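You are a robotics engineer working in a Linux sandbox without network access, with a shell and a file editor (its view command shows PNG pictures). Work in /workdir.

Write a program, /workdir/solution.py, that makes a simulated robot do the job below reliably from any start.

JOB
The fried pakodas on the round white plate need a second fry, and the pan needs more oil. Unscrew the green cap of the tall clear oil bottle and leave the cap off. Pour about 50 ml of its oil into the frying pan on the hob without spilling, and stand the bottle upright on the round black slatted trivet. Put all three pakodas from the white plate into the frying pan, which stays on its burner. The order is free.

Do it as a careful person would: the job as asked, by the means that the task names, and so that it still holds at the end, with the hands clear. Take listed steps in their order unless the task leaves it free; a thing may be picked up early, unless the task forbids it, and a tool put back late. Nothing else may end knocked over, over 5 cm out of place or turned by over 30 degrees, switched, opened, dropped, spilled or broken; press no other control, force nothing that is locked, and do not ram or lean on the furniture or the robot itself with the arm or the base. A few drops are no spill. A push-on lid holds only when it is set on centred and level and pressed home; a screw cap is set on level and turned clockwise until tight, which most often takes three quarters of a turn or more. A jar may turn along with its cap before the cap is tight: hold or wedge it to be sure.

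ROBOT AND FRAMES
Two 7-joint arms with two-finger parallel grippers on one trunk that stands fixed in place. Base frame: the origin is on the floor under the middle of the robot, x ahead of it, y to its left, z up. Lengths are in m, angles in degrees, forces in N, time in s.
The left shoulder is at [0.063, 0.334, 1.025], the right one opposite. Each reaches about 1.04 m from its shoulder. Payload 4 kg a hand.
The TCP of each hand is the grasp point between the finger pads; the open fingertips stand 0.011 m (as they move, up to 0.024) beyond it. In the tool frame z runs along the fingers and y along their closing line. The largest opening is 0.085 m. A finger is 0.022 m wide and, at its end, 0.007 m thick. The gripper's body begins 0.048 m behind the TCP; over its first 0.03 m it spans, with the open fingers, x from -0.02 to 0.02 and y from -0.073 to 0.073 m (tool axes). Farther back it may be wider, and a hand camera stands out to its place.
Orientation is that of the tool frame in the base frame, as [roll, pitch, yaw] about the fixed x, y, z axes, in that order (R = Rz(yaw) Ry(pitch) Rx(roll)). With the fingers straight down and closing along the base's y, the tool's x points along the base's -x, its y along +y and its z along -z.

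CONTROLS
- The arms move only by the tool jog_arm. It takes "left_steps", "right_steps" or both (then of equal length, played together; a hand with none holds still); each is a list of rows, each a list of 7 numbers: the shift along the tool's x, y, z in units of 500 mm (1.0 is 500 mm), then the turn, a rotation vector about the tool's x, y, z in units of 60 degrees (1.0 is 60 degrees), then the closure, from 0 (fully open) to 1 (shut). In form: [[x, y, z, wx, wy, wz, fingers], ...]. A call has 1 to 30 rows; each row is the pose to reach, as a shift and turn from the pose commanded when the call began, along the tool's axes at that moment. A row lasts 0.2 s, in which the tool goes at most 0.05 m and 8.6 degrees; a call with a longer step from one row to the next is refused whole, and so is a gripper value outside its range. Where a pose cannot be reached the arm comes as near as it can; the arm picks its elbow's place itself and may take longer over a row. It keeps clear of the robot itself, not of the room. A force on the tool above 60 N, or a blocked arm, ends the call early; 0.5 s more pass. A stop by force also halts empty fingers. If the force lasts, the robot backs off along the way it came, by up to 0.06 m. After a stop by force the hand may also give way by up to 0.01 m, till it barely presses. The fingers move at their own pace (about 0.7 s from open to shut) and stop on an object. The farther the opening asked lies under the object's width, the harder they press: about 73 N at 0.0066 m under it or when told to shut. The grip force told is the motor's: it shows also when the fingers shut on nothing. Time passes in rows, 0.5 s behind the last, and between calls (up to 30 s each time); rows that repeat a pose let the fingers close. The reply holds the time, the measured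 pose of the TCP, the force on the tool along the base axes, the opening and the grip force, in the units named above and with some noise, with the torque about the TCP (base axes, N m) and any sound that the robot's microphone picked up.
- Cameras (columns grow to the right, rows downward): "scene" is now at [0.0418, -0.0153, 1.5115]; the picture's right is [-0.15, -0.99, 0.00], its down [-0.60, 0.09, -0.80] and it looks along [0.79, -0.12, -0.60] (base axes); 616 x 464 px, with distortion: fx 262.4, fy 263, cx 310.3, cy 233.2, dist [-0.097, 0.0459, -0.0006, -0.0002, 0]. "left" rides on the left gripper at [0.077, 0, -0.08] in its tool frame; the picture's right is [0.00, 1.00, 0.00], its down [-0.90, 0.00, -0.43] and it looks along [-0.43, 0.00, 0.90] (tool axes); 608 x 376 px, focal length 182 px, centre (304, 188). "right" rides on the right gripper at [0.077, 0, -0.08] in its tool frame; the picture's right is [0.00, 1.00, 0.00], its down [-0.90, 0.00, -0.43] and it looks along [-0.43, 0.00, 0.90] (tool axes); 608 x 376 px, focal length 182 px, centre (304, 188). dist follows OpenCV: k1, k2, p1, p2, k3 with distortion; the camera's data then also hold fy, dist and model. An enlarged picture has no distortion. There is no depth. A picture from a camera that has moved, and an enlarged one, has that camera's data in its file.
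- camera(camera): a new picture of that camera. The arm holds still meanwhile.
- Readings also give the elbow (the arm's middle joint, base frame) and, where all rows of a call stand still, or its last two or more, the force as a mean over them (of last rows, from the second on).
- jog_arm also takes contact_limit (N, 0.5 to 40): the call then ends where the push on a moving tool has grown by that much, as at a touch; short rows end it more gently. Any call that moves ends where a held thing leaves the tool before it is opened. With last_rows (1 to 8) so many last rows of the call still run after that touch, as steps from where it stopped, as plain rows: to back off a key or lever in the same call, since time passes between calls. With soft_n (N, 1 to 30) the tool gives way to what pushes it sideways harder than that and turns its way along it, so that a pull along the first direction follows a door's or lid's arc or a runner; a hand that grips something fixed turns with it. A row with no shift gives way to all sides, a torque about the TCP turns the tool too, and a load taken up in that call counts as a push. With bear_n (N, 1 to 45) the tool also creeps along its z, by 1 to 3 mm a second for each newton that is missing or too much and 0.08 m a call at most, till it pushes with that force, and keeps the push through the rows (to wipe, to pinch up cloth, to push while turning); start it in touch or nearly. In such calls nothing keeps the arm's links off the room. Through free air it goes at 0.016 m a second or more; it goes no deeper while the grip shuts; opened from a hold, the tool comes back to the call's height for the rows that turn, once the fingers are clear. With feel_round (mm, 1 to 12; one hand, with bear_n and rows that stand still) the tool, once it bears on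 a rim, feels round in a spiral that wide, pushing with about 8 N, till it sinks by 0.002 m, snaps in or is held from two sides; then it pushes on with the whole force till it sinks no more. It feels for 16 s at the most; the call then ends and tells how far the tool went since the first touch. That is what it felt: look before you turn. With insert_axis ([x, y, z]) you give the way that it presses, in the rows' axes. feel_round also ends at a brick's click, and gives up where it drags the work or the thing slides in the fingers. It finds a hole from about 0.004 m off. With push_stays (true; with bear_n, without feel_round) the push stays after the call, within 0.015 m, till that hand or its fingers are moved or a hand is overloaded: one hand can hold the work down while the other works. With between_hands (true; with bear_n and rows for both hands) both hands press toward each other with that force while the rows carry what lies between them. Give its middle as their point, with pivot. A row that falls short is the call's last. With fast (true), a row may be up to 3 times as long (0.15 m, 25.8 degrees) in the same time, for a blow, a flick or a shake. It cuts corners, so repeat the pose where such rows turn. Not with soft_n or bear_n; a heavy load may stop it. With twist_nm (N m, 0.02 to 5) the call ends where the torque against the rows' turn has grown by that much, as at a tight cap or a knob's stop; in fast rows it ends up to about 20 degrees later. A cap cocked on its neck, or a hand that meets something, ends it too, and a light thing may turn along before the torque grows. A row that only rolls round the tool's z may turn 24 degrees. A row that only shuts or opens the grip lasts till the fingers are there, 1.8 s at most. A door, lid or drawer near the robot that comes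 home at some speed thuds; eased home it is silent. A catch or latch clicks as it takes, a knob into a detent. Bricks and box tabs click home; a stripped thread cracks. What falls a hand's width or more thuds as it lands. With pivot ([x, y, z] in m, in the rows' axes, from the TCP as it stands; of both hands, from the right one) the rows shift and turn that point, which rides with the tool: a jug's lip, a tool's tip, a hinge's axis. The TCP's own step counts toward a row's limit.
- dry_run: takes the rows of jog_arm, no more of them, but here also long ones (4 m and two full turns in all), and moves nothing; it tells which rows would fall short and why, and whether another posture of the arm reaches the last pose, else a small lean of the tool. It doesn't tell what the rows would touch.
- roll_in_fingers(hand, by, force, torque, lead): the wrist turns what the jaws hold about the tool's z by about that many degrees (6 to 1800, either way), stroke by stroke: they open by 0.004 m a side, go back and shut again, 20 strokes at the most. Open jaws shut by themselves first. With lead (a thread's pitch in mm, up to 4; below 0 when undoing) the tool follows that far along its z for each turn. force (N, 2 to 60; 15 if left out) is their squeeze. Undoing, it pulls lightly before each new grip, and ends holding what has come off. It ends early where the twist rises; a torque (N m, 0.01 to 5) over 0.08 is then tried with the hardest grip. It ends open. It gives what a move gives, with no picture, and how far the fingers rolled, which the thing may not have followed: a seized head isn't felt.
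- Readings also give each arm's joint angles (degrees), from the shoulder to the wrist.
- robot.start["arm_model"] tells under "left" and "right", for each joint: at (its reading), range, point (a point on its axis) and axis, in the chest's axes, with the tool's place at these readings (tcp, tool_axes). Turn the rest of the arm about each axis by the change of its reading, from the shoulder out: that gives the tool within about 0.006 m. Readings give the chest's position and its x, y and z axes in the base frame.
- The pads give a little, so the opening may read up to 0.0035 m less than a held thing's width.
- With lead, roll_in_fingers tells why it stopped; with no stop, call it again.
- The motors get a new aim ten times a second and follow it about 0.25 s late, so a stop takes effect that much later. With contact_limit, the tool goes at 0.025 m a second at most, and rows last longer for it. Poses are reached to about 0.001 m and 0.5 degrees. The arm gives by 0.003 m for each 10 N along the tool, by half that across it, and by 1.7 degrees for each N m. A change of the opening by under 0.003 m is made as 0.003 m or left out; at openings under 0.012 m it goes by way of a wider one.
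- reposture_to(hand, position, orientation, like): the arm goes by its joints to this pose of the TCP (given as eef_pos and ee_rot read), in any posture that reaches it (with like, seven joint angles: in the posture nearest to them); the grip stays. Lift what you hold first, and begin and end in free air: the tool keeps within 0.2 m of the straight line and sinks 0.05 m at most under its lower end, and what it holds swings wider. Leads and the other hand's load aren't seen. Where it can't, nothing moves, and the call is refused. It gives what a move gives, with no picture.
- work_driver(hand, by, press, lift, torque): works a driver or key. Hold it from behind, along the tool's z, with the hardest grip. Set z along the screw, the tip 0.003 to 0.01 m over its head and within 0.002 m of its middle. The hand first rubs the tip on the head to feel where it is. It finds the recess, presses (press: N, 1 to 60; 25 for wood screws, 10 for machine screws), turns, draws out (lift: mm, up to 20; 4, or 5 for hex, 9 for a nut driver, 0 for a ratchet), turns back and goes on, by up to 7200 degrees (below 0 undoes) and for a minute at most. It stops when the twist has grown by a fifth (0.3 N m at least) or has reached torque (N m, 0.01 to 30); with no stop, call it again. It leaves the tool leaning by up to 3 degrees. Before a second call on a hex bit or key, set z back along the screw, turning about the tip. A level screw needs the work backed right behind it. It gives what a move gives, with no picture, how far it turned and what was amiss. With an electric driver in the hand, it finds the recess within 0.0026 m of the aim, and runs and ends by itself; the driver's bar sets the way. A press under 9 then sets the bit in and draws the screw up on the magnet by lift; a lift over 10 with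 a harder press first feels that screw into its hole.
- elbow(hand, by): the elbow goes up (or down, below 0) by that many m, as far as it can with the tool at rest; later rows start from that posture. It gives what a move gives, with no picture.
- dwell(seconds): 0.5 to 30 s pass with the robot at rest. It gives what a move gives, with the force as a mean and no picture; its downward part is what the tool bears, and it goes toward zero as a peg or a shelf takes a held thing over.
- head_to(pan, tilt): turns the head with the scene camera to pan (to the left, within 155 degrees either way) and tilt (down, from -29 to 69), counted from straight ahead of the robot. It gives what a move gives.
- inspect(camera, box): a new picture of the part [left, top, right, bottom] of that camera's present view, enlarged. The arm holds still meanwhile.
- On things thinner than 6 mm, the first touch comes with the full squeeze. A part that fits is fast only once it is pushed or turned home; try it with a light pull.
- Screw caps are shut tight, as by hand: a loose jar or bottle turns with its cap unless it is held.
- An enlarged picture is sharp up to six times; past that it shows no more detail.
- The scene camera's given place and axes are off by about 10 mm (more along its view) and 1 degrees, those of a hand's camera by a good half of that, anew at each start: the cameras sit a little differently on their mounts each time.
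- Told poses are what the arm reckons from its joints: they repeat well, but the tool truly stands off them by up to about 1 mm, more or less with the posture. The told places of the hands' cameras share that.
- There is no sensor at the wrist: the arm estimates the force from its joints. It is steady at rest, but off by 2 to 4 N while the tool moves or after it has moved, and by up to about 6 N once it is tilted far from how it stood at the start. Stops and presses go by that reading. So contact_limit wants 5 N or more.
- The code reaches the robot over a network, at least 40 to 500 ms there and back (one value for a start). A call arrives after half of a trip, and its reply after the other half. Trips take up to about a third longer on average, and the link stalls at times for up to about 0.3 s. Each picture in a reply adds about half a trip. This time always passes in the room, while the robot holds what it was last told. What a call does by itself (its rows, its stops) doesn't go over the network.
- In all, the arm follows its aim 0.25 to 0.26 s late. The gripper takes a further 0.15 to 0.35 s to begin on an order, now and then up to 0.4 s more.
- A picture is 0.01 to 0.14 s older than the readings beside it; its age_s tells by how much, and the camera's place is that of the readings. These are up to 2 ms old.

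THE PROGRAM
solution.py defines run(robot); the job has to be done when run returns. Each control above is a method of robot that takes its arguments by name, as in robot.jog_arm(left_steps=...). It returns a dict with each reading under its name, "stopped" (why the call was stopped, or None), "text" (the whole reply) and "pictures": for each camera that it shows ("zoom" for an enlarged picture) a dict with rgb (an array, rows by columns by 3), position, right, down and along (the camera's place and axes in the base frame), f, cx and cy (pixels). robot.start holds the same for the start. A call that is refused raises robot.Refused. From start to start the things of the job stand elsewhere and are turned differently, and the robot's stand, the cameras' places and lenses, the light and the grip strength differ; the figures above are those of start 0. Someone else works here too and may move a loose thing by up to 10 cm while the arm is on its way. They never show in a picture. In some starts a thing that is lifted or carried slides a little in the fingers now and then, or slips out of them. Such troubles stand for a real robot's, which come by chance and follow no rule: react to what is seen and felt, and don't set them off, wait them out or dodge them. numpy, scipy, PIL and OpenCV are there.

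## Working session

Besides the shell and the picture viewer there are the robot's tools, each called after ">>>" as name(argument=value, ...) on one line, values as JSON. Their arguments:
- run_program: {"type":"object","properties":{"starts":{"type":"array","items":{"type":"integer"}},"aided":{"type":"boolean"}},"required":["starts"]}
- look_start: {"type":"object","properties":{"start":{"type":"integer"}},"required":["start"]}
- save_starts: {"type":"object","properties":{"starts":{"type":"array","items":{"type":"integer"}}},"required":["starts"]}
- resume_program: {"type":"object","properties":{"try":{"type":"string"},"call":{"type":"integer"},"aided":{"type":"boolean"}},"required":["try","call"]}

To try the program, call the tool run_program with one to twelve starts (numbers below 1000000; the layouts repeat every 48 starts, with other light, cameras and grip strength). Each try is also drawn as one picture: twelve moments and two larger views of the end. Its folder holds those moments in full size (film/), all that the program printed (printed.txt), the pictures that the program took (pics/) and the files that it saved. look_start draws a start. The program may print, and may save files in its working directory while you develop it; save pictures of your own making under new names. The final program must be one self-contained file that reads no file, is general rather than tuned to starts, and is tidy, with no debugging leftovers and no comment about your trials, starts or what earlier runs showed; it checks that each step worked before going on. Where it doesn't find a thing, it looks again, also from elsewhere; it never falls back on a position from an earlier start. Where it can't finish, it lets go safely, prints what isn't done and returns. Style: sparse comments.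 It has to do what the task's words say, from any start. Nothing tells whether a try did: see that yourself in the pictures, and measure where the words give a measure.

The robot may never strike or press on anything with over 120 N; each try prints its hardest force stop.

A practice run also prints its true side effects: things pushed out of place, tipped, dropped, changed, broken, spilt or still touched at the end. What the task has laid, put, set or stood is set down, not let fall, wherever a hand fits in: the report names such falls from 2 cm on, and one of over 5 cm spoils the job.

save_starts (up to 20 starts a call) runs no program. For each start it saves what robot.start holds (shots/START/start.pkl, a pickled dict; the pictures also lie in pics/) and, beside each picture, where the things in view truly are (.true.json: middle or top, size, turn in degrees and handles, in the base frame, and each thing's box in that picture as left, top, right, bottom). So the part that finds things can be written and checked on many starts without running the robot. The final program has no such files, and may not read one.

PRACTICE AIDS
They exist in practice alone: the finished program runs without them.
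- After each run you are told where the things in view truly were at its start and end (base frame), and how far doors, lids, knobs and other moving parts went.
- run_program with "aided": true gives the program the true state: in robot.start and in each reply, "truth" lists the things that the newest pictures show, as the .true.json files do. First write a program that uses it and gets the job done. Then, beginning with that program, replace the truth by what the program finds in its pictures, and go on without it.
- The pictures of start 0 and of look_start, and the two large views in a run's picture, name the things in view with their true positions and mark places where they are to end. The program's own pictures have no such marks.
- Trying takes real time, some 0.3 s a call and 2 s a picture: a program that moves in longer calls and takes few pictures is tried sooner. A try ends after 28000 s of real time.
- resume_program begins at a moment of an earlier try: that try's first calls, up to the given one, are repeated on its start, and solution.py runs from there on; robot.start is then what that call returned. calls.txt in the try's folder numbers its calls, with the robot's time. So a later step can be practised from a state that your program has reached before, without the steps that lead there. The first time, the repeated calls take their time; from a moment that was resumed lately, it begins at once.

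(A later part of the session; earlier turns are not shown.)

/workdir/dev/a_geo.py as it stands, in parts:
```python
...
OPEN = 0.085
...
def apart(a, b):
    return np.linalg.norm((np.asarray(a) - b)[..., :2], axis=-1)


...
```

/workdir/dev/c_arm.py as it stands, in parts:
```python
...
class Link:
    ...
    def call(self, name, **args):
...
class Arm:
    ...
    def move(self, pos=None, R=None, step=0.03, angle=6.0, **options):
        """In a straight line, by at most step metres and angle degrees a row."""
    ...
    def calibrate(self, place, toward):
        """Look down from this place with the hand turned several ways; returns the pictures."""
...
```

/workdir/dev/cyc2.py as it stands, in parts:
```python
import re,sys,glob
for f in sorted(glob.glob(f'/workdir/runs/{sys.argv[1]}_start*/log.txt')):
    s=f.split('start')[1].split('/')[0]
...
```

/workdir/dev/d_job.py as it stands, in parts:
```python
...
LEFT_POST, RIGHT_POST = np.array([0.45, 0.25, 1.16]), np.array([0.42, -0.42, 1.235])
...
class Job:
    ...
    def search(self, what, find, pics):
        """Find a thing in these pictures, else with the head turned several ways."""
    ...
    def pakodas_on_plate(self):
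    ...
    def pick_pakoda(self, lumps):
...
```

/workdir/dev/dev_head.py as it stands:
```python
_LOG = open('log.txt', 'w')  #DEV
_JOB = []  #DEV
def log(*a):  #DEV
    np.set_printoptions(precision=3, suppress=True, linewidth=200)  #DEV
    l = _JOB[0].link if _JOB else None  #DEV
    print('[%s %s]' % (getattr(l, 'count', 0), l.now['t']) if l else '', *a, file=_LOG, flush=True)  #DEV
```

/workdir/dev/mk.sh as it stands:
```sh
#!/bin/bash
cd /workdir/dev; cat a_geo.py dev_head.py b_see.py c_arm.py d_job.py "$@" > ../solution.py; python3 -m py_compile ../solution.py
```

```bash
cd /workdir/runs; for b in 018 019 020; do for f in ${b}_start*/log.txt; do echo -n "$(echo $f | sed 's/_start/:/;s/\/log.txt//') "; grep -E '  grip |  firm |lump yaw|over pan| lost' $f | sed -E 's/^\[[^]]*\] *//' | awk '{ if ($1=="lump") printf " |w%.1f", $5*1000; else if ($1=="grip"||$1=="firm") printf " %s%.1f>%.1f/%.1f", substr($1,1,1), $2*1000, $3*1000, $4; else if ($1=="over") printf " P:%s,%.1f/%.1f", $3,$4*1000,$5; else printf " LOST" }' | cut -c1-900; echo; done; done 2>/dev/null | head -60
```

```text
018:1  |w29.1 g28.1>29.1/2.7 g27.1>28.3/5.5 g27.1>28.3/5.7 g27.1>27.3/0.0 g27.1>27.3/0.1 LOST |w33.0 g32.0>32.5/0.1 g30.2>30.4/0.6 g28.4>28.3/0.2 g26.6>27.6/3.2 g26.6>27.6/1.8 g26.6>27.6/3.8 g26.6>27.3/0.0 LOST |w25.7 g24.7>25.2/1.8 g23.7>24.7/3.1 g23.7>27.6/0.0 g23.7>23.7/0.3 g23.7>23.7/0.0 LOST |w30.3 g29.3>29.1/0.6 g27.5>27.6/0.0 g25.7>25.5/0.1 g23.9>24.7/1.8 g22.9>24.4/5.3 g22.9>24.4/5.7 g22.9>24.4/6.3 g22.9>24.4/5.6 P:True,24.4/5.9 |w23.0 g22.0>22.9/1.6 g21.0>22.4/3.5 g21.0>22.1/4.1 g21.0>29.6/0.0 g21.0>21.3/0.2 LOST |w21.4 |w20.9 |w21.3

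018:10  |w28.7 g27.7>28.9/4.2 g27.7>27.8/9.9 g27.7>28.9/2.8 g27.7>27.8/0.1 LOST |w32.0 g31.0>31.1/0.3 g29.2>29.2/0.2 g27.4>27.8/1.7 g26.4>26.6/11.0 g26.4>26.6/9.5 g26.4>27.4/4.6 g26.4>26.6/10.3 P:True,26.6/10.1 |w25.0 g24.0>25.2/4.6 g24.0>24.4/8.7 g24.0>25.2/2.3 g24.0>24.8/4.3 P:True,24.8/4.3 |w29.7 g28.7>29.2/0.1 g26.9>27.8/1.5 g25.9>26.3/0.0 g24.1>24.4/0.0 g22.3>22.9/1.6 g21.3>22.9/2.9 g20.3>20.7/0.3 |w24.2 g23.2>23.7/0.5 g21.4>21.1/0.1 |w26.3 g25.3>25.9/1.6 g24.3>24.8/1.3 g23.3>23.7/0.4 g21.5>21.8/2.8 g20.5>21.1/3.3 g20.5>21.1/1.7 g20.5>21.1/0.6 g20.5>21.1/0.8 LOST |w21.9 g20.9>21.1/0.9 |w21.8 g20.8>21.5/1.4 |w21.8 g20.8>21.1/0.8

018:15  |w30.0 g29.0>29.6/0.1 g27.2>27.2/0.0 g25.4>25.6/0.4 g23.6>24.4/2.9 g22.6>25.6/1.8 g21.6>21.6/1.1 g20.6>21.6/2.8 |w32.7 g31.7>32.0/0.6 g29.9>30.0/0.5 g28.1>28.4/0.4 g26.3>27.2/4.0 g26.3>27.2/5.3 g26.3>26.4/0.1 g26.3>26.4/0.1 LOST

018:18  |w30.1 |w33.3 g32.3>32.5/0.4 g30.5>30.4/0.1 g28.7>28.3/0.7 g26.9>27.9/1.6 g25.9>27.2/6.2 g25.9>27.2/6.2 g25.9>27.2/5.9 g25.9>26.8/9.8 P:True,26.8/9.6 |w29.9 g28.9>28.3/5.3 g28.9>29.6/0.1 g28.9>29.6/0.4 g28.9>29.3/1.0 P:True,29.3/1.1 |w30.9 g29.9>30.0/0.6 g28.1>27.9/0.3 g26.3>27.2/4.5 g26.3>27.6/2.4 g26.3>27.2/4.0 g26.3>26.8/0.3 LOST |w27.6 g26.6>26.4/0.6 g24.8>25.3/0.2 g23.0>23.6/0.9 g22.0>23.2/2.5 g21.0>22.8/7.4 g21.0>22.8/6.9 g21.0>22.8/6.8 g21.0>22.8/6.3 P:True,22.8/7.0

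018:21  |w29.6 g28.6>28.9/1.4 g27.6>28.9/3.5 g27.6>28.6/5.7 g27.6>28.9/3.6 g27.6>27.9/8.6 P:True,27.9/8.8 |w32.4 g31.4>32.0/0.2 g29.6>29.9/0.5 g27.8>27.9/0.6 g26.0>27.2/5.0 g26.0>27.2/6.7 g26.0>25.5/0.1 g26.0>25.5/0.1 LOST |w28.6 g27.6>27.2/0.1 g25.8>25.2/0.1 g24.0>24.5/0.0 g22.2>22.8/8.4 g22.2>23.1/4.4 g22.2>22.4/11.6 g22.2>22.4/10.8 P:True,22.4/10.8 |w30.3 g29.3>29.2/0.4 g27.5>27.5/0.8 g26.5>27.2/3.2 g26.5>26.5/10.0 g26.5>26.5/0.1 g26.5>26.5/0.1 LOST |w27.4 |w27.1 g26.1>26.5/0.6 g24.3>24.5/0.0 g22.5>23.1/4.0 g22.5>22.8/10.4 g22.5>23.5/2.3 g22.5>23.1/4.2 P:True,23.1/4.4

018:24  |w30.8 g29.8>30.1/3.0 g29.8>29.7/0.2 g29.8>29.7/0.3 g29.8>29.7/0.3 LOST |w31.0 g30.0>30.4/0.3 g28.2>29.0/1.4 g27.2>27.3/0.2 g25.4>25.2/0.1 g23.6>24.5/2.8 g22.6>24.1/4.6 g22.6>24.1/5.1 g22.6>26.9/1.5 g22.6>22.7/0.1 LOST |w34.0 g33.0>33.3/0.0 g31.2>31.1/0.1 g29.4>29.0/0.3 g27.6>28.0/1.7 g26.6>27.3/2.9 g25.6>25.2/0.0 g23.8>24.5/0.0 g22.0>22.7/1.2 g21.0>29.7/0.0 |w28.3 g27.3>27.3/0.0 g25.5>25.2/0.4 g23.7>23.1/0.0 g21.9>22.4/0.0 g20.1>20.3/0.0 |w27.8 g26.8>26.9/0.0 g25.0>24.8/0.4 g23.2>22.7/0.1 g21.4>20.6/0.1 |w21.5 g20.5>25.2/32.2 g20.5>25.5/31.5 g20.5>25.5/31.3 g20.5>25.5/31.1 P:True,25.5/31.2 |w28.6 |w28.3 g27.3>27.3/0.1 g25.5>25.2/0.1 g23.7>24.1/0.1 g21.9>22.0/0.1 g20.1>19.9/0.1 |w28.6

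018:3  |w30.5 g29.5>29.6/0.4 g27.7>28.4/4.4 g27.7>28.8/3.7 g27.7>28.1/9.3 g27.7>28.8/2.2 P:True,28.8/2.7 |w33.9 g32.9>32.8/0.1 g31.1>31.6/0.0 g29.3>29.6/0.1 g27.5>28.1/1.0 g26.5>26.8/11.7 g26.5>27.6/2.8 g26.5>27.6/2.4 g26.5>27.2/4.0 P:True,27.2/4.6 |w31.4 g30.4>30.0/0.4 g28.6>29.1/0.0 g26.8>28.1/2.2 g25.8>26.8/6.3 g25.8>26.4/0.0 g25.8>26.4/0.0 g25.8>26.4/0.0 LOST |w28.0 g27.0>27.2/0.5 g25.2>25.2/0.1 g23.4>23.6/0.5 g21.6>22.8/4.9 g21.6>24.8/6.9 g21.6>22.0/0.2 g21.6>22.0/0.0 LOST |w25.8 g24.8>25.2/0.1 g23.0>23.2/0.0 g21.2>21.2/0.0

018:33  |w31.0 g30.0>30.5/0.6 g28.2>28.9/2.2 g27.2>27.3/0.1 g25.4>25.1/0.0 g23.6>24.3/3.2 g23.6>24.8/2.2 g23.6>24.8/1.6 g23.6>24.3/3.4 P:True,24.3/3.2 |w34.7 g33.7>34.3/0.1 g31.9>32.4/0.0 g30.1>30.5/0.3 g28.3>28.4/0.3 g26.5>27.5/3.2 g26.5>27.5/2.6 g26.5>27.3/4.4 g26.5>27.5/2.5 P:True,27.5/3.1 |w32.2 g31.2>31.6/0.6 g29.4>29.2/0.1 g27.6>27.5/0.9 g26.6>27.5/2.8 g25.6>25.9/0.1 g23.8>24.0/0.0 g22.0>22.7/2.4 g21.0>21.9/10.2 g21.0>22.4/5.2 g21.0>22.4/6.8 g21.0>22.4/7.4 P:True,22.4/7.4

018:36  |w30.1 g29.1>29.6/0.1 g27.3>28.9/3.9 g27.3>28.3/5.3 g27.3>27.6/0.0 g27.3>27.6/0.1 LOST |w33.7 g32.7>33.3/0.1 g30.9>31.2/0.1 g29.1>29.3/0.1 g27.3>27.6/1.3 g26.3>26.4/0.2 g24.5>24.3/0.3 g22.7>23.6/4.4 g22.7>30.8/0.1 g22.7>22.4/0.1 g22.7>22.4/0.1 LOST |w28.7 g27.7>28.3/0.0 g25.9>26.8/0.2 g24.1>23.9/0.0 g22.3>22.8/0.0 g20.5>20.7/0.3 |w28.0 |w28.0 g27.0>27.2/0.1 g25.2>25.3/0.2 g23.4>23.2/0.1 g21.6>21.3/0.0 |w28.6 g27.6>26.8/0.9 g26.6>26.8/1.4 g25.6>26.0/9.6 g25.6>26.4/7.0 g25.6>26.4/3.7 g25.6>26.0/7.8 P:True,25.3/4.7 |w31.2 g30.2>30.8/0.5 g28.4>28.9/0.3 g26.6>26.8/8.5 g26.6>27.6/2.1 g26.6>27.2/4.1 g26.6>27.6/1.8 P:True,27.6/2.2 |w28.3

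018:43  |w30.4 g29.4>29.7/1.0 g28.4>29.7/3.8 g28.4>29.7/4.5 g28.4>28.8/7.8 g28.4>28.8/8.1 P:True,28.5/5.6 |w33.9 g32.9>33.3/0.1 g31.1>31.2/0.1 g29.3>29.1/0.3 g27.5>27.6/1.4 g26.5>27.6/3.4 g26.5>27.3/4.2 g26.5>26.4/0.1 g26.5>26.7/0.0 LOST |w30.8 g29.8>30.0/0.1 g28.0>27.9/0.7 g26.2>26.1/0.1 g24.4>24.3/1.4 g23.4>24.0/2.0 g22.4>21.3/46.7 g22.4>21.9/0.0 g22.4>21.9/0.0 g22.4>21.9/0.0 LOST |w28.3 g27.3>27.6/0.0 g25.5>25.2/0.4 g23.7>23.7/0.3 g21.9>21.6/0.9 g20.9>21.6/2.8 |w28.2 g27.2>27.3/0.1 g25.4>25.2/0.5 g23.6>23.1/0.1 g21.8>22.5/0.0 g20.0>28.5/0.0 |w28.1 g27.1>27.3/0.1 g25.3>25.2/0.3 g23.5>23.1/0.0 g21.7>21.3/0.1 |w28.3 |w28.1 g27.1>27.3/0.0 g25.3>25.2/0.2 g23.5>23.1/0.1 g21.7>21.3/0.1 |w28.4

018:5  |w30.7 g29.7>29.5/0.1 g27.9>29.3/1.4 g26.9>28.3/5.8 g26.9>28.3/5.8 g26.9>28.3/6.1 g26.9>28.3/6.8 P:True,28.3/6.2 |w34.4 g33.4>33.1/0.0 g31.6>31.2/0.4 g29.8>30.4/0.0 g28.0>28.3/0.0 g26.2>27.6/3.6 g26.2>27.1/5.1 g26.2>24.4/1.1 g26.2>26.4/0.0 LOST |w31.4 g30.4>30.4/0.1 g28.6>28.3/0.1 g26.8>26.4/0.1 g25.0>25.6/0.1 g23.2>23.6/10.6 g23.2>23.2/0.9 g23.2>23.2/0.0 g23.2>23.2/0.0 LOST |w30.1 g29.1>28.8/0.0 g27.3>27.1/0.6 g25.5>26.0/0.0 g23.7>24.0/0.0 g21.9>22.8/1.5 g20.9>29.5/0.0 |w28.9 g27.9>28.3/0.0 g26.1>26.4/0.0 g24.3>24.4/0.1 g22.5>22.3/0.0 g20.7>21.1/1.9 |w29.1 g28.1>28.1/0.1 g26.3>26.0/0.4 g24.5>25.2/0.0 g22.7>23.2/0.3 g20.9>21.1/0.9 |w28.6 g27.6>27.1/0.0 g25.8>26.4/1.0 g24.8>25.2/0.4 g23.0>23.2/0.1 g21.2>21.6/0.3 |w29.1 g28.1>28.1/0.0 g26.3>26.0/0.0 g24.5>24.0/0.1 g22.7>23.2/0.0 g20.9>21.1/1.1 |w29.3 g28.3>28.3/0.0 g26.5>26.4/0.1 g24.7>25.2/0.1 g22.9>23.2/0.0 g21.1>21.6/0.3

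018:6  |w31.1 g30.1>30.4/0.1 g28.3>29.1/1.8 g27.3>28.9/3.9 g27.3>28.3/4.4 g27.3>27.6/0.1 g27.3>27.6/0.0 LOST |w27.2 g26.2>26.5/0.6 g24.4>25.2/1.4 g23.4>26.8/1.2 g22.4>22.4/0.3 g20.6>21.6/3.9 g20.6>20.8/0.0 g20.6>21.3/0.7 g20.6>21.3/0.0 LOST

019:1  |w29.1 g30.1>30.4/0.4 g29.4>29.6/0.1 g28.7>29.1/1.5 f25.6>28.1/7.8 g28.7>29.1/1.2 f25.6>27.6/10.0 g28.7>29.1/0.5 f25.6>28.1/7.2 P:True,28.1/7.0 |w32.1 g33.1>32.8/0.0 g32.4>32.8/0.1 g31.7>32.0/0.5 g31.0>31.2/0.4 g30.3>29.9/0.3 g29.6>29.9/0.4 g28.9>29.1/0.1 g28.2>28.3/0.3 g27.5>28.1/3.0 f24.4>26.8/8.5 g27.5>28.1/2.2 f24.4>26.8/9.3 g27.5>27.6/1.8 f24.4>26.8/8.6 P:True,26.8/9.6 |w29.9 g30.9>31.7/0.4 g30.2>31.2/1.7 f27.1>27.6/3.1 g30.2>30.4/0.6 f27.1>27.6/1.7 g27.1>27.6/0.8 g26.4>27.3/4.7 f23.3>26.5/11.6 g26.4>29.1/8.3 f23.3>28.1/22.2 g26.4>28.9/10.2 f23.3>28.1/19.1 P:True,26.5/11.5

019:10  |w28.4 g29.4>29.6/0.7 g28.7>29.2/2.0 f25.6>27.8/13.5 g28.7>29.2/1.1 f25.6>28.1/13.1 g28.7>29.2/1.6 f25.6>27.8/12.8 P:True,27.8/11.7 |w31.6 g32.6>31.8/0.1 g31.9>32.6/0.2 g31.2>31.1/0.1 g30.5>30.3/0.5 g29.8>28.1/1.4 f26.7>28.1/1.8 g26.7>27.4/5.7 f23.6>25.9/16.1 g26.7>26.6/3.9 f23.6>25.2/6.6 g26.7>25.9/1.2 f23.6>25.2/9.7 P:True,25.2/9.8 |w29.7 g30.7>30.7/0.4 g30.0>30.0/0.7 g29.3>28.9/0.0 g28.6>28.9/0.0 g27.9>28.1/0.7 g27.2>27.4/4.0 f24.1>26.3/11.7 g27.2>27.8/3.6 f24.1>25.9/7.2 g27.2>27.4/0.5 f24.1>25.5/10.9 P:True,25.5/10.8

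019:15  |w29.7 g30.7>30.4/0.2 g30.0>30.4/0.0 g29.3>29.6/1.0 f26.2>26.4/0.1 g26.2>26.4/0.0 g25.5>25.6/0.1 g24.8>24.4/0.0 g24.1>24.4/0.2 g23.4>24.0/1.3 f20.3>22.8/12.9 g23.4>24.0/1.6 f20.3>22.8/12.8 g23.4>24.0/0.6 f20.3>22.8/16.0 P:True,22.8/16.9 |w32.8 g33.8>34.4/0.0 g33.1>33.2/0.0 g32.4>32.4/0.0 g31.7>31.6/0.5 g31.0>31.6/0.1 g30.3>30.4/0.8 g29.6>29.6/0.3 g28.9>27.6/3.5 f25.8>26.4/0.3 g25.8>25.2/0.3 g25.1>26.0/0.0 g24.4>22.8/7.0 f21.3>22.8/7.0 g24.4>24.0/0.5 f21.3>29.2/1.4 g21.3>21.2/0.3 g20.6>20.8/1.5 f17.5>19.6/12.3 g20.6>20.0/8.6 f17.5>19.6/15.8 g20.6>20.8/0.6 f17.5>19.6/12.3 P:True,19.6/11.7 |w30.7 |w30.5 g31.5>31.2/0.0 g30.8>31.2/0.4 g30.1>30.4/0.8 g29.4>29.2/0.4 g28.7>28.4/0.4 g28.0>28.4/0.1 g27.3>27.2/0.1 g26.6>28.4/4.1 f23.5>27.2/0.0 g23.5>24.0/1.7 f20.4>23.2/15.8 g23.5>24.4/0.6 f20.4>23.2/15.4 g23.5>22.4/6.3 f20.4>21.6/9.3 P:True,21.6/9.0

019:18  |w29.8 g30.8>30.4/1.0 f27.7>28.9/4.4 g30.8>31.2/0.0 f27.7>27.9/0.0 g27.7>27.9/0.0 g27.0>26.8/0.1 g26.3>26.0/0.7 g25.6>26.0/0.3 g24.9>25.6/1.0 f21.8>24.3/13.2 g24.9>27.9/0.1 f21.8>23.2/6.9 g24.9>25.3/0.2 f21.8>23.2/6.5 P:True,23.2/7.0 |w32.9 g33.9>34.0/0.2 g33.2>32.9/0.0 g32.5>32.9/0.1 g31.8>31.9/0.1 g31.1>31.2/0.1 g30.4>30.0/0.3 g29.7>30.4/0.1 g29.0>29.3/1.0 f25.9>26.0/1.9 g25.9>26.0/3.7 f22.8>25.3/11.8 g25.9>26.4/0.7 f22.8>24.9/12.4 g25.9>26.4/1.0 f22.8>24.9/13.0 P:True,24.9/12.4 |w30.8 g31.8>32.5/0.0 g31.1>31.2/0.2 g30.4>30.4/0.0 g29.7>30.4/0.3 g29.0>29.6/0.2 g28.3>28.3/0.1 g27.6>27.9/1.9 f24.5>26.8/12.1 g27.6>27.6/2.2 f24.5>26.8/11.3 g27.6>27.6/1.4 f24.5>26.4/12.5 P:True,26.4/11.7

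019:24  |w30.9 g31.9>32.5/0.0 g31.2>31.1/0.0 g30.5>30.4/0.2 g29.8>30.4/0.1 g29.1>29.7/0.6 g28.4>29.0/1.6 f25.3>28.0/12.5 g28.4>29.0/1.4 f25.3>28.0/12.6 g28.4>29.0/1.4 f25.3>28.0/12.2 P:True,28.0/11.4 |w33.7 g34.7>34.7/0.1 g34.0>33.9/0.2 g33.3>33.9/0.1 g32.6>32.9/0.1 g31.9>31.8/0.0 g31.2>30.8/0.3 g30.5>31.1/0.4 g29.8>30.1/0.2 g29.1>29.0/0.0 g28.4>28.0/2.3 f25.3>25.5/0.3 g25.3>25.5/0.2 g24.6>24.8/0.1 g23.9>23.1/0.6 g23.2>23.1/0.0 g22.5>23.1/0.2 g21.8>22.0/9.5 f18.7>22.0/16.2 g21.8>22.7/3.8 f18.7>21.7/16.5 g21.8>22.7/3.5 f18.7>21.7/16.5 P:True,21.7/17.0 |w31.9 g32.9>33.3/0.1 g32.2>31.8/0.2 g31.5>31.1/0.5 g30.8>31.1/0.0 g30.1>30.4/0.2 g29.4>29.0/0.2 g28.7>29.0/0.0 g28.0>28.3/0.1 g27.3>27.3/2.7 f24.2>26.2/11.1 g27.3>27.6/1.0 f24.2>26.2/12.2 g27.3>27.6/1.0 f24.2>26.2/12.4 P:True,26.2/12.3

019:33  |w31.4 g32.4>31.6/0.1 g31.7>31.3/0.2 g31.0>31.3/0.0 g30.3>30.5/0.4 g29.6>29.7/0.1 g28.9>29.7/0.1 g28.2>29.2/1.3 f25.1>27.3/8.0 g28.2>28.4/0.5 f25.1>26.7/11.7 g28.2>28.9/0.0 f25.1>26.5/13.2 P:True,26.5/13.4 |w35.3 |w35.3 g36.3>36.5/0.1 g35.6>35.1/0.1 g34.9>35.1/0.1 g34.2>34.3/0.0 g33.5>33.2/0.2 g32.8>33.2/0.1 g32.1>32.4/0.0 g31.4>31.3/0.2 g30.7>30.5/0.4 g30.0>30.5/0.4 g29.3>29.7/0.4 g28.6>28.1/1.0 f25.5>26.7/9.5 g28.6>28.1/0.5 f25.5>26.7/7.5 g28.6>28.4/0.2 f25.5>27.3/7.3 P:True,27.3/7.5 |w31.8 g32.8>32.4/0.1 g32.1>32.4/0.1 g31.4>31.6/0.4 g30.7>30.5/0.6 g30.0>30.5/0.1 g29.3>29.7/0.0 g28.6>28.4/0.0 g27.9>27.3/3.2 f24.8>26.5/12.1 g27.9>27.5/1.0 f24.8>26.7/9.4 g27.9>28.1/0.2 f24.8>26.5/12.3 P:True,26.5/12.6

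019:36  |w30.6 g31.6>30.4/0.2 g30.9>29.6/1.2 f27.8>28.3/0.1 g27.8>28.3/0.0 g27.1>27.6/0.6 g26.4>26.8/0.6 g25.7>26.4/2.4 f22.6>25.3/12.5 g25.7>26.4/0.9 f22.6>25.3/13.3 g25.7>26.4/1.1 f22.6>25.3/13.8 P:True,25.3/13.0 |w34.0 g35.0>35.2/0.0 g34.3>34.4/0.0 g33.6>33.3/0.3 g32.9>33.3/0.7 g32.2>32.5/0.5 g31.5>31.5/0.3 g30.8>30.4/0.1 g30.1>30.4/0.4 g29.4>29.6/0.3 g28.7>27.6/2.3 f25.6>32.9/2.1 g28.7>28.3/0.1 f25.6>24.3/0.6 g25.6>25.6/0.3 g24.9>23.9/0.7 g24.2>23.9/0.3 g23.5>23.9/0.8 g22.8>22.8/9.5 f19.7>22.4/15.6 g22.8>23.6/3.1 f19.7>22.4/20.6 g22.8>23.2/6.5 f19.7>22.4/18.3 P:True,22.4/18.3 |w31.3 g32.3>31.9/0.0 g31.6>31.9/0.1 g30.9>31.2/1.2 f27.8>27.6/4.2 g30.9>30.8/0.7 f27.8>27.6/2.7 g30.9>31.2/0.4 f27.8>27.6/3.3 P:True,27.6/3.6

019:43  |w30.6 g31.6>31.2/0.1 g30.9>31.2/0.0 g30.2>30.3/0.0 g29.5>29.7/0.1 g28.8>28.5/7.3 f25.7>27.6/0.1 g25.7>25.5/0.7 g25.0>25.2/1.5 f21.9>24.3/12.2 g25.0>25.5/0.6 f21.9>24.3/11.5 g25.0>25.5/0.5 f21.9>24.3/12.0 P:True,24.3/12.1 |w34.0 g35.0>35.1/0.0 g34.3>34.5/0.1 g33.6>33.3/0.0 g32.9>33.3/0.0 g32.2>32.4/0.3 g31.5>31.2/0.2 g30.8>30.3/0.4 g30.1>30.3/0.2 g29.4>29.7/0.4 g28.7>27.9/0.9 g28.0>27.6/2.2 f24.9>26.7/10.9 g28.0>27.6/2.8 f24.9>26.7/9.8 g28.0>27.6/1.9 f24.9>26.7/10.3 P:True,26.7/9.0 |w31.7 g32.7>32.4/0.1 g32.0>32.4/0.1 g31.3>31.2/0.1 g30.6>30.3/0.5 g29.9>30.3/0.8 g29.2>29.7/0.5 g28.5>28.5/0.0 g27.8>27.9/1.1 f24.7>26.7/8.1 g27.8>28.5/0.1 f24.7>26.7/10.0 g27.8>27.9/0.6 f24.7>26.4/10.6 P:True,26.4/10.7

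020:1 
020:10  |w28.4 g29.4>29.6/0.8 g28.7>29.2/1.9 g28.7>29.2/1.0 f25.3>27.8/9.4 f25.3>27.4/7.6 f25.3>27.8/7.6 f25.3>27.4/7.5 f25.3>26.6/18.5 P:True,27.4/7.1 |w31.2 g32.2>31.8/0.0 g31.5>31.8/0.0 g30.8>30.7/0.0 g30.1>30.0/0.5 g29.4>30.0/0.5 g28.7>29.2/0.5 g28.0>28.1/0.7 g27.3>34.8/1.3 g27.3>28.1/1.3 f23.9>25.5/7.4 f23.9>25.5/6.4 f23.9>25.5/7.3 f23.9>25.5/7.5 f23.9>25.5/7.0 P:True,25.5/7.2 |w30.5 g31.5>31.8/0.0 g30.8>30.7/0.0 g30.1>30.0/0.2 g29.4>30.0/0.2 g28.7>28.9/0.3 g28.0>28.1/0.8 g27.3>27.8/2.4 g27.3>28.1/2.2 f23.9>26.3/10.2 f23.9>25.9/14.2 f23.9>26.6/10.4 f23.9>26.3/12.3 f23.9>25.9/7.1 P:True,25.9/7.8

020:15 
020:18  |w29.9 g30.9>31.2/0.0 g30.2>30.4/0.0 g29.5>29.6/0.6 g28.8>28.3/5.7 g28.8>29.3/1.0 f25.4>27.6/12.1 f25.4>27.9/9.0 f25.4>27.9/11.6 f25.4>27.9/8.9 f25.4>27.6/10.6 P:True,27.6/9.9 |w32.9 g33.9>34.0/0.1 g33.2>33.3/0.0 g32.5>32.5/0.2 g31.8>32.5/0.2 g31.1>31.2/0.4 g30.4>30.4/0.3 g29.7>29.3/0.0 g29.0>29.3/0.4 g28.3>28.3/0.0 g27.6>27.6/3.6 g27.6>27.6/2.4 f24.2>26.8/14.1 f24.2>26.8/9.9 f24.2>26.8/11.7 f24.2>26.4/15.0 f24.2>26.8/9.7 P:True,26.8/9.7 |w30.8 g31.8>31.9/0.0 g31.1>31.2/0.0 g30.4>30.0/0.3 g29.7>30.0/0.2 g29.0>29.3/0.7 g28.3>27.9/0.4 g27.6>27.2/5.5 g27.6>27.6/0.6 g26.9>27.6/3.0 g26.9>27.6/2.0 f23.5>26.0/12.7 f23.5>26.0/9.1 f23.5>26.0/13.8 f23.5>26.4/10.1 f23.5>26.0/11.9 P:True,26.0/11.5

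020:24 
020:3 
020:33  |w30.1 g31.1>31.6/1.0 g31.1>31.3/0.0 g30.4>30.5/0.1 g29.7>29.7/0.6 g29.0>29.7/0.0 g28.3>29.2/1.3 g28.3>29.2/0.9 f24.9>27.5/17.3 f24.9>27.5/11.2 f24.9>27.5/14.2 f24.9>27.5/14.5 f24.9>27.5/14.8 P:True,27.5/14.4 |w34.0 g35.0>35.1/0.1 g34.3>34.3/0.0 g33.6>33.2/0.1 g32.9>33.2/0.1 g32.2>32.4/0.1 g31.5>31.3/0.2 g30.8>31.3/0.5 g30.1>30.5/0.5 g29.4>29.7/0.7 g28.7>28.4/0.1 g28.0>27.5/4.1 g28.0>27.5/2.1 f24.6>26.7/10.9 f24.6>26.7/8.9 f24.6>25.7/4.5 f24.6>25.7/6.7 f24.6>24.3/0.4 |w29.0 g30.0>30.0/0.0 g29.3>29.2/0.0 g28.6>29.2/0.1 g27.9>28.1/0.0 g27.2>27.3/0.2 g26.5>27.3/0.0 g25.8>25.9/0.1 g25.1>25.1/0.4 g24.4>24.0/0.4 g23.7>22.7/0.1 g23.0>21.9/0.4 g22.3>22.7/0.1 g21.6>21.9/0.0 g20.9>21.6/1.9 g20.9>21.6/1.6 f17.5>20.5/21.2 f17.5>20.5/17.0 f17.5>20.5/15.3 f17.5>20.5/14.9 f17.5>20.8/15.0 P:True,20.8/15.2 |w31.8 g32.8>32.7/0.1 g32.1>31.6/0.0 g31.4>31.6/0.1 g30.7>30.8/0.1 g30.0>30.0/0.0 g29.3>30.0/0.3 g

020:36  |w30.1 g31.1>31.2/0.1 g30.4>30.4/0.2 g29.7>29.6/0.4 g29.0>29.6/0.3 g28.3>29.3/1.4 g28.3>27.9/6.4 f24.9>27.6/14.0 f24.9>27.6/12.9 f24.9>27.9/12.6 f24.9>27.9/12.6 f24.9>27.9/12.4 P:True,27.6/12.5 |w33.5 g34.5>35.2/0.9 g34.5>35.2/0.1 g33.8>34.0/0.0 g33.1>34.0/0.1 g32.4>33.3/0.0 g31.7>30.8/0.9 g31.7>31.5/0.2 g31.0>31.9/0.1 g30.3>30.8/0.1 g29.6>30.0/0.3 g28.9>29.3/0.4 g28.2>27.9/0.3 g27.5>27.2/6.8 g27.5>35.2/1.9 f24.1>26.0/11.8 f24.1>26.4/8.9 f24.1>26.4/11.5 f24.1>26.4/8.6 f24.1>26.4/10.8 P:True,26.4/11.6 |w30.7 g31.7>31.5/0.0 g31.0>31.2/0.8 g30.3>30.0/0.1 g29.6>30.0/0.6 g28.9>29.3/0.2 g28.2>27.9/0.2 g27.5>27.2/4.3 g27.5>27.9/0.9 f24.1>26.4/13.1 f24.1>20.3/0.0 |w26.2 |w26.2 g27.2>27.2/0.0 g26.5>26.4/0.3 g25.8>26.4/0.4 g25.1>25.6/0.2 g24.4>24.3/0.6 g23.7>23.6/0.1 g23.0>23.6/0.0 g22.3>22.4/0.1 g21.6>21.7/3.4 g21.6>21.7/4.4 f18.2>20.7/17.1 f18.2>20.7/14.3 f18.2>20.7/14.3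 f18.2>20.7/15.9 f18.2>2

020:43  |w30.2 g31.2>31.2/0.1 g30.5>30.3/0.0 g29.8>30.3/0.0 g29.1>29.7/0.1 g28.4>28.8/1.5 g28.4>29.1/1.0 f25.0>27.6/15.2 f25.0>27.9/9.3 f25.0>27.6/10.9 f25.0>27.6/12.2 f25.0>27.6/11.7 P:True,27.6/12.1 |w33.5 g34.5>34.5/0.0 g33.8>34.5/0.1 g33.1>33.3/0.1 g32.4>32.4/0.3 g31.7>31.2/0.1 g31.0>31.2/0.4 g30.3>30.3/0.3 g29.6>29.7/0.0 g28.9>29.7/0.3 g28.2>28.5/0.7 g27.5>27.6/3.5 g27.5>27.3/4.8 f24.1>26.7/11.5 f24.1>26.7/12.0 f24.1>26.7/11.8 f24.1>26.7/12.9 f24.1>26.7/11.6 P:True,26.7/11.7 |w31.2 g32.2>32.4/0.0 g31.5>31.2/0.2 g30.8>31.2/0.6 g30.1>30.3/0.1 g29.4>29.7/0.1 g28.7>28.5/0.3 g28.0>28.5/0.5 g27.3>27.6/1.1 g27.3>27.9/1.0 f23.9>26.1/11.7 f23.9>26.4/8.8 f23.9>26.4/10.4 f23.9>26.4/8.3 f23.9>26.4/10.0 P:True,26.4/10.1
```

```bash
cd /workdir/dev; cat > e18.py <<'E'


def run(robot):
    import traceback
    job = Job(robot); _JOB.append(job)
    arm = job.left
    def row(w):
        arm.asked = w
        t = job.link.now['t']
        job.link.call('jog_arm', left_steps=[[0.0] * 6 + [float(1 - w / OPEN)]])
        return [round(job.link.now['t'] - t, 1), round(arm.width * 1000, 1), arm.squeeze]
    a = row(0); job.link.call('dwell', seconds=0.5)
    log('SHUT', a, arm.width, arm.squeeze)
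    row(OPEN)
    job.plate = job.search('plate', find_plate, arm.calibrate(LEFT_POST, -35))
    done = []
    def pinch(width):
        done.append(arm.pos)
        home, R = arm.pos, arm.axes
        log('NEW', round(width * 1000, 1), (home - job.plate) * 1000)
        ref = None
        for i in range(13):
            w = 0.0218 - 0.0004 * i
            wide = arm.width
            a = row(w)
            job.link.call('dwell', seconds=0.5)
            log('CYC A', round(w * 1000, 1), round(wide * 1000, 1), a, [round(arm.width * 1000, 1), arm.squeeze], 38, [0], [0], 'dz 0')
            est = arm.width * 1000 + arm.squeeze / 8
            row(0.04)
            if np.linalg.norm(arm.pos - home) > 0.0006: arm.move(home, R)
            if ref is not None and est < ref - 2.0 or est < 25: break
            ref = est if ref is None else max(ref, est) * 0.5 + 0.5 * est
        return False
    job.pinch = pinch
    try:
        for _ in range(5):
            if job.link.now['t'] > 230 or len(done) == 3: break
            lumps = job.pakodas_on_plate()
            fresh = [p for p in lumps if all(apart(p, d) > 0.02 for d in done)]
            if not fresh: break
            job.pan = max(fresh, key=lambda p: p[0] - 0.3 * p[1])
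            job.pick_pakoda(lumps)
    except Exception:
        log(traceback.format_exc())
E
./mk.sh e18.py
```

```text
(no output)
```

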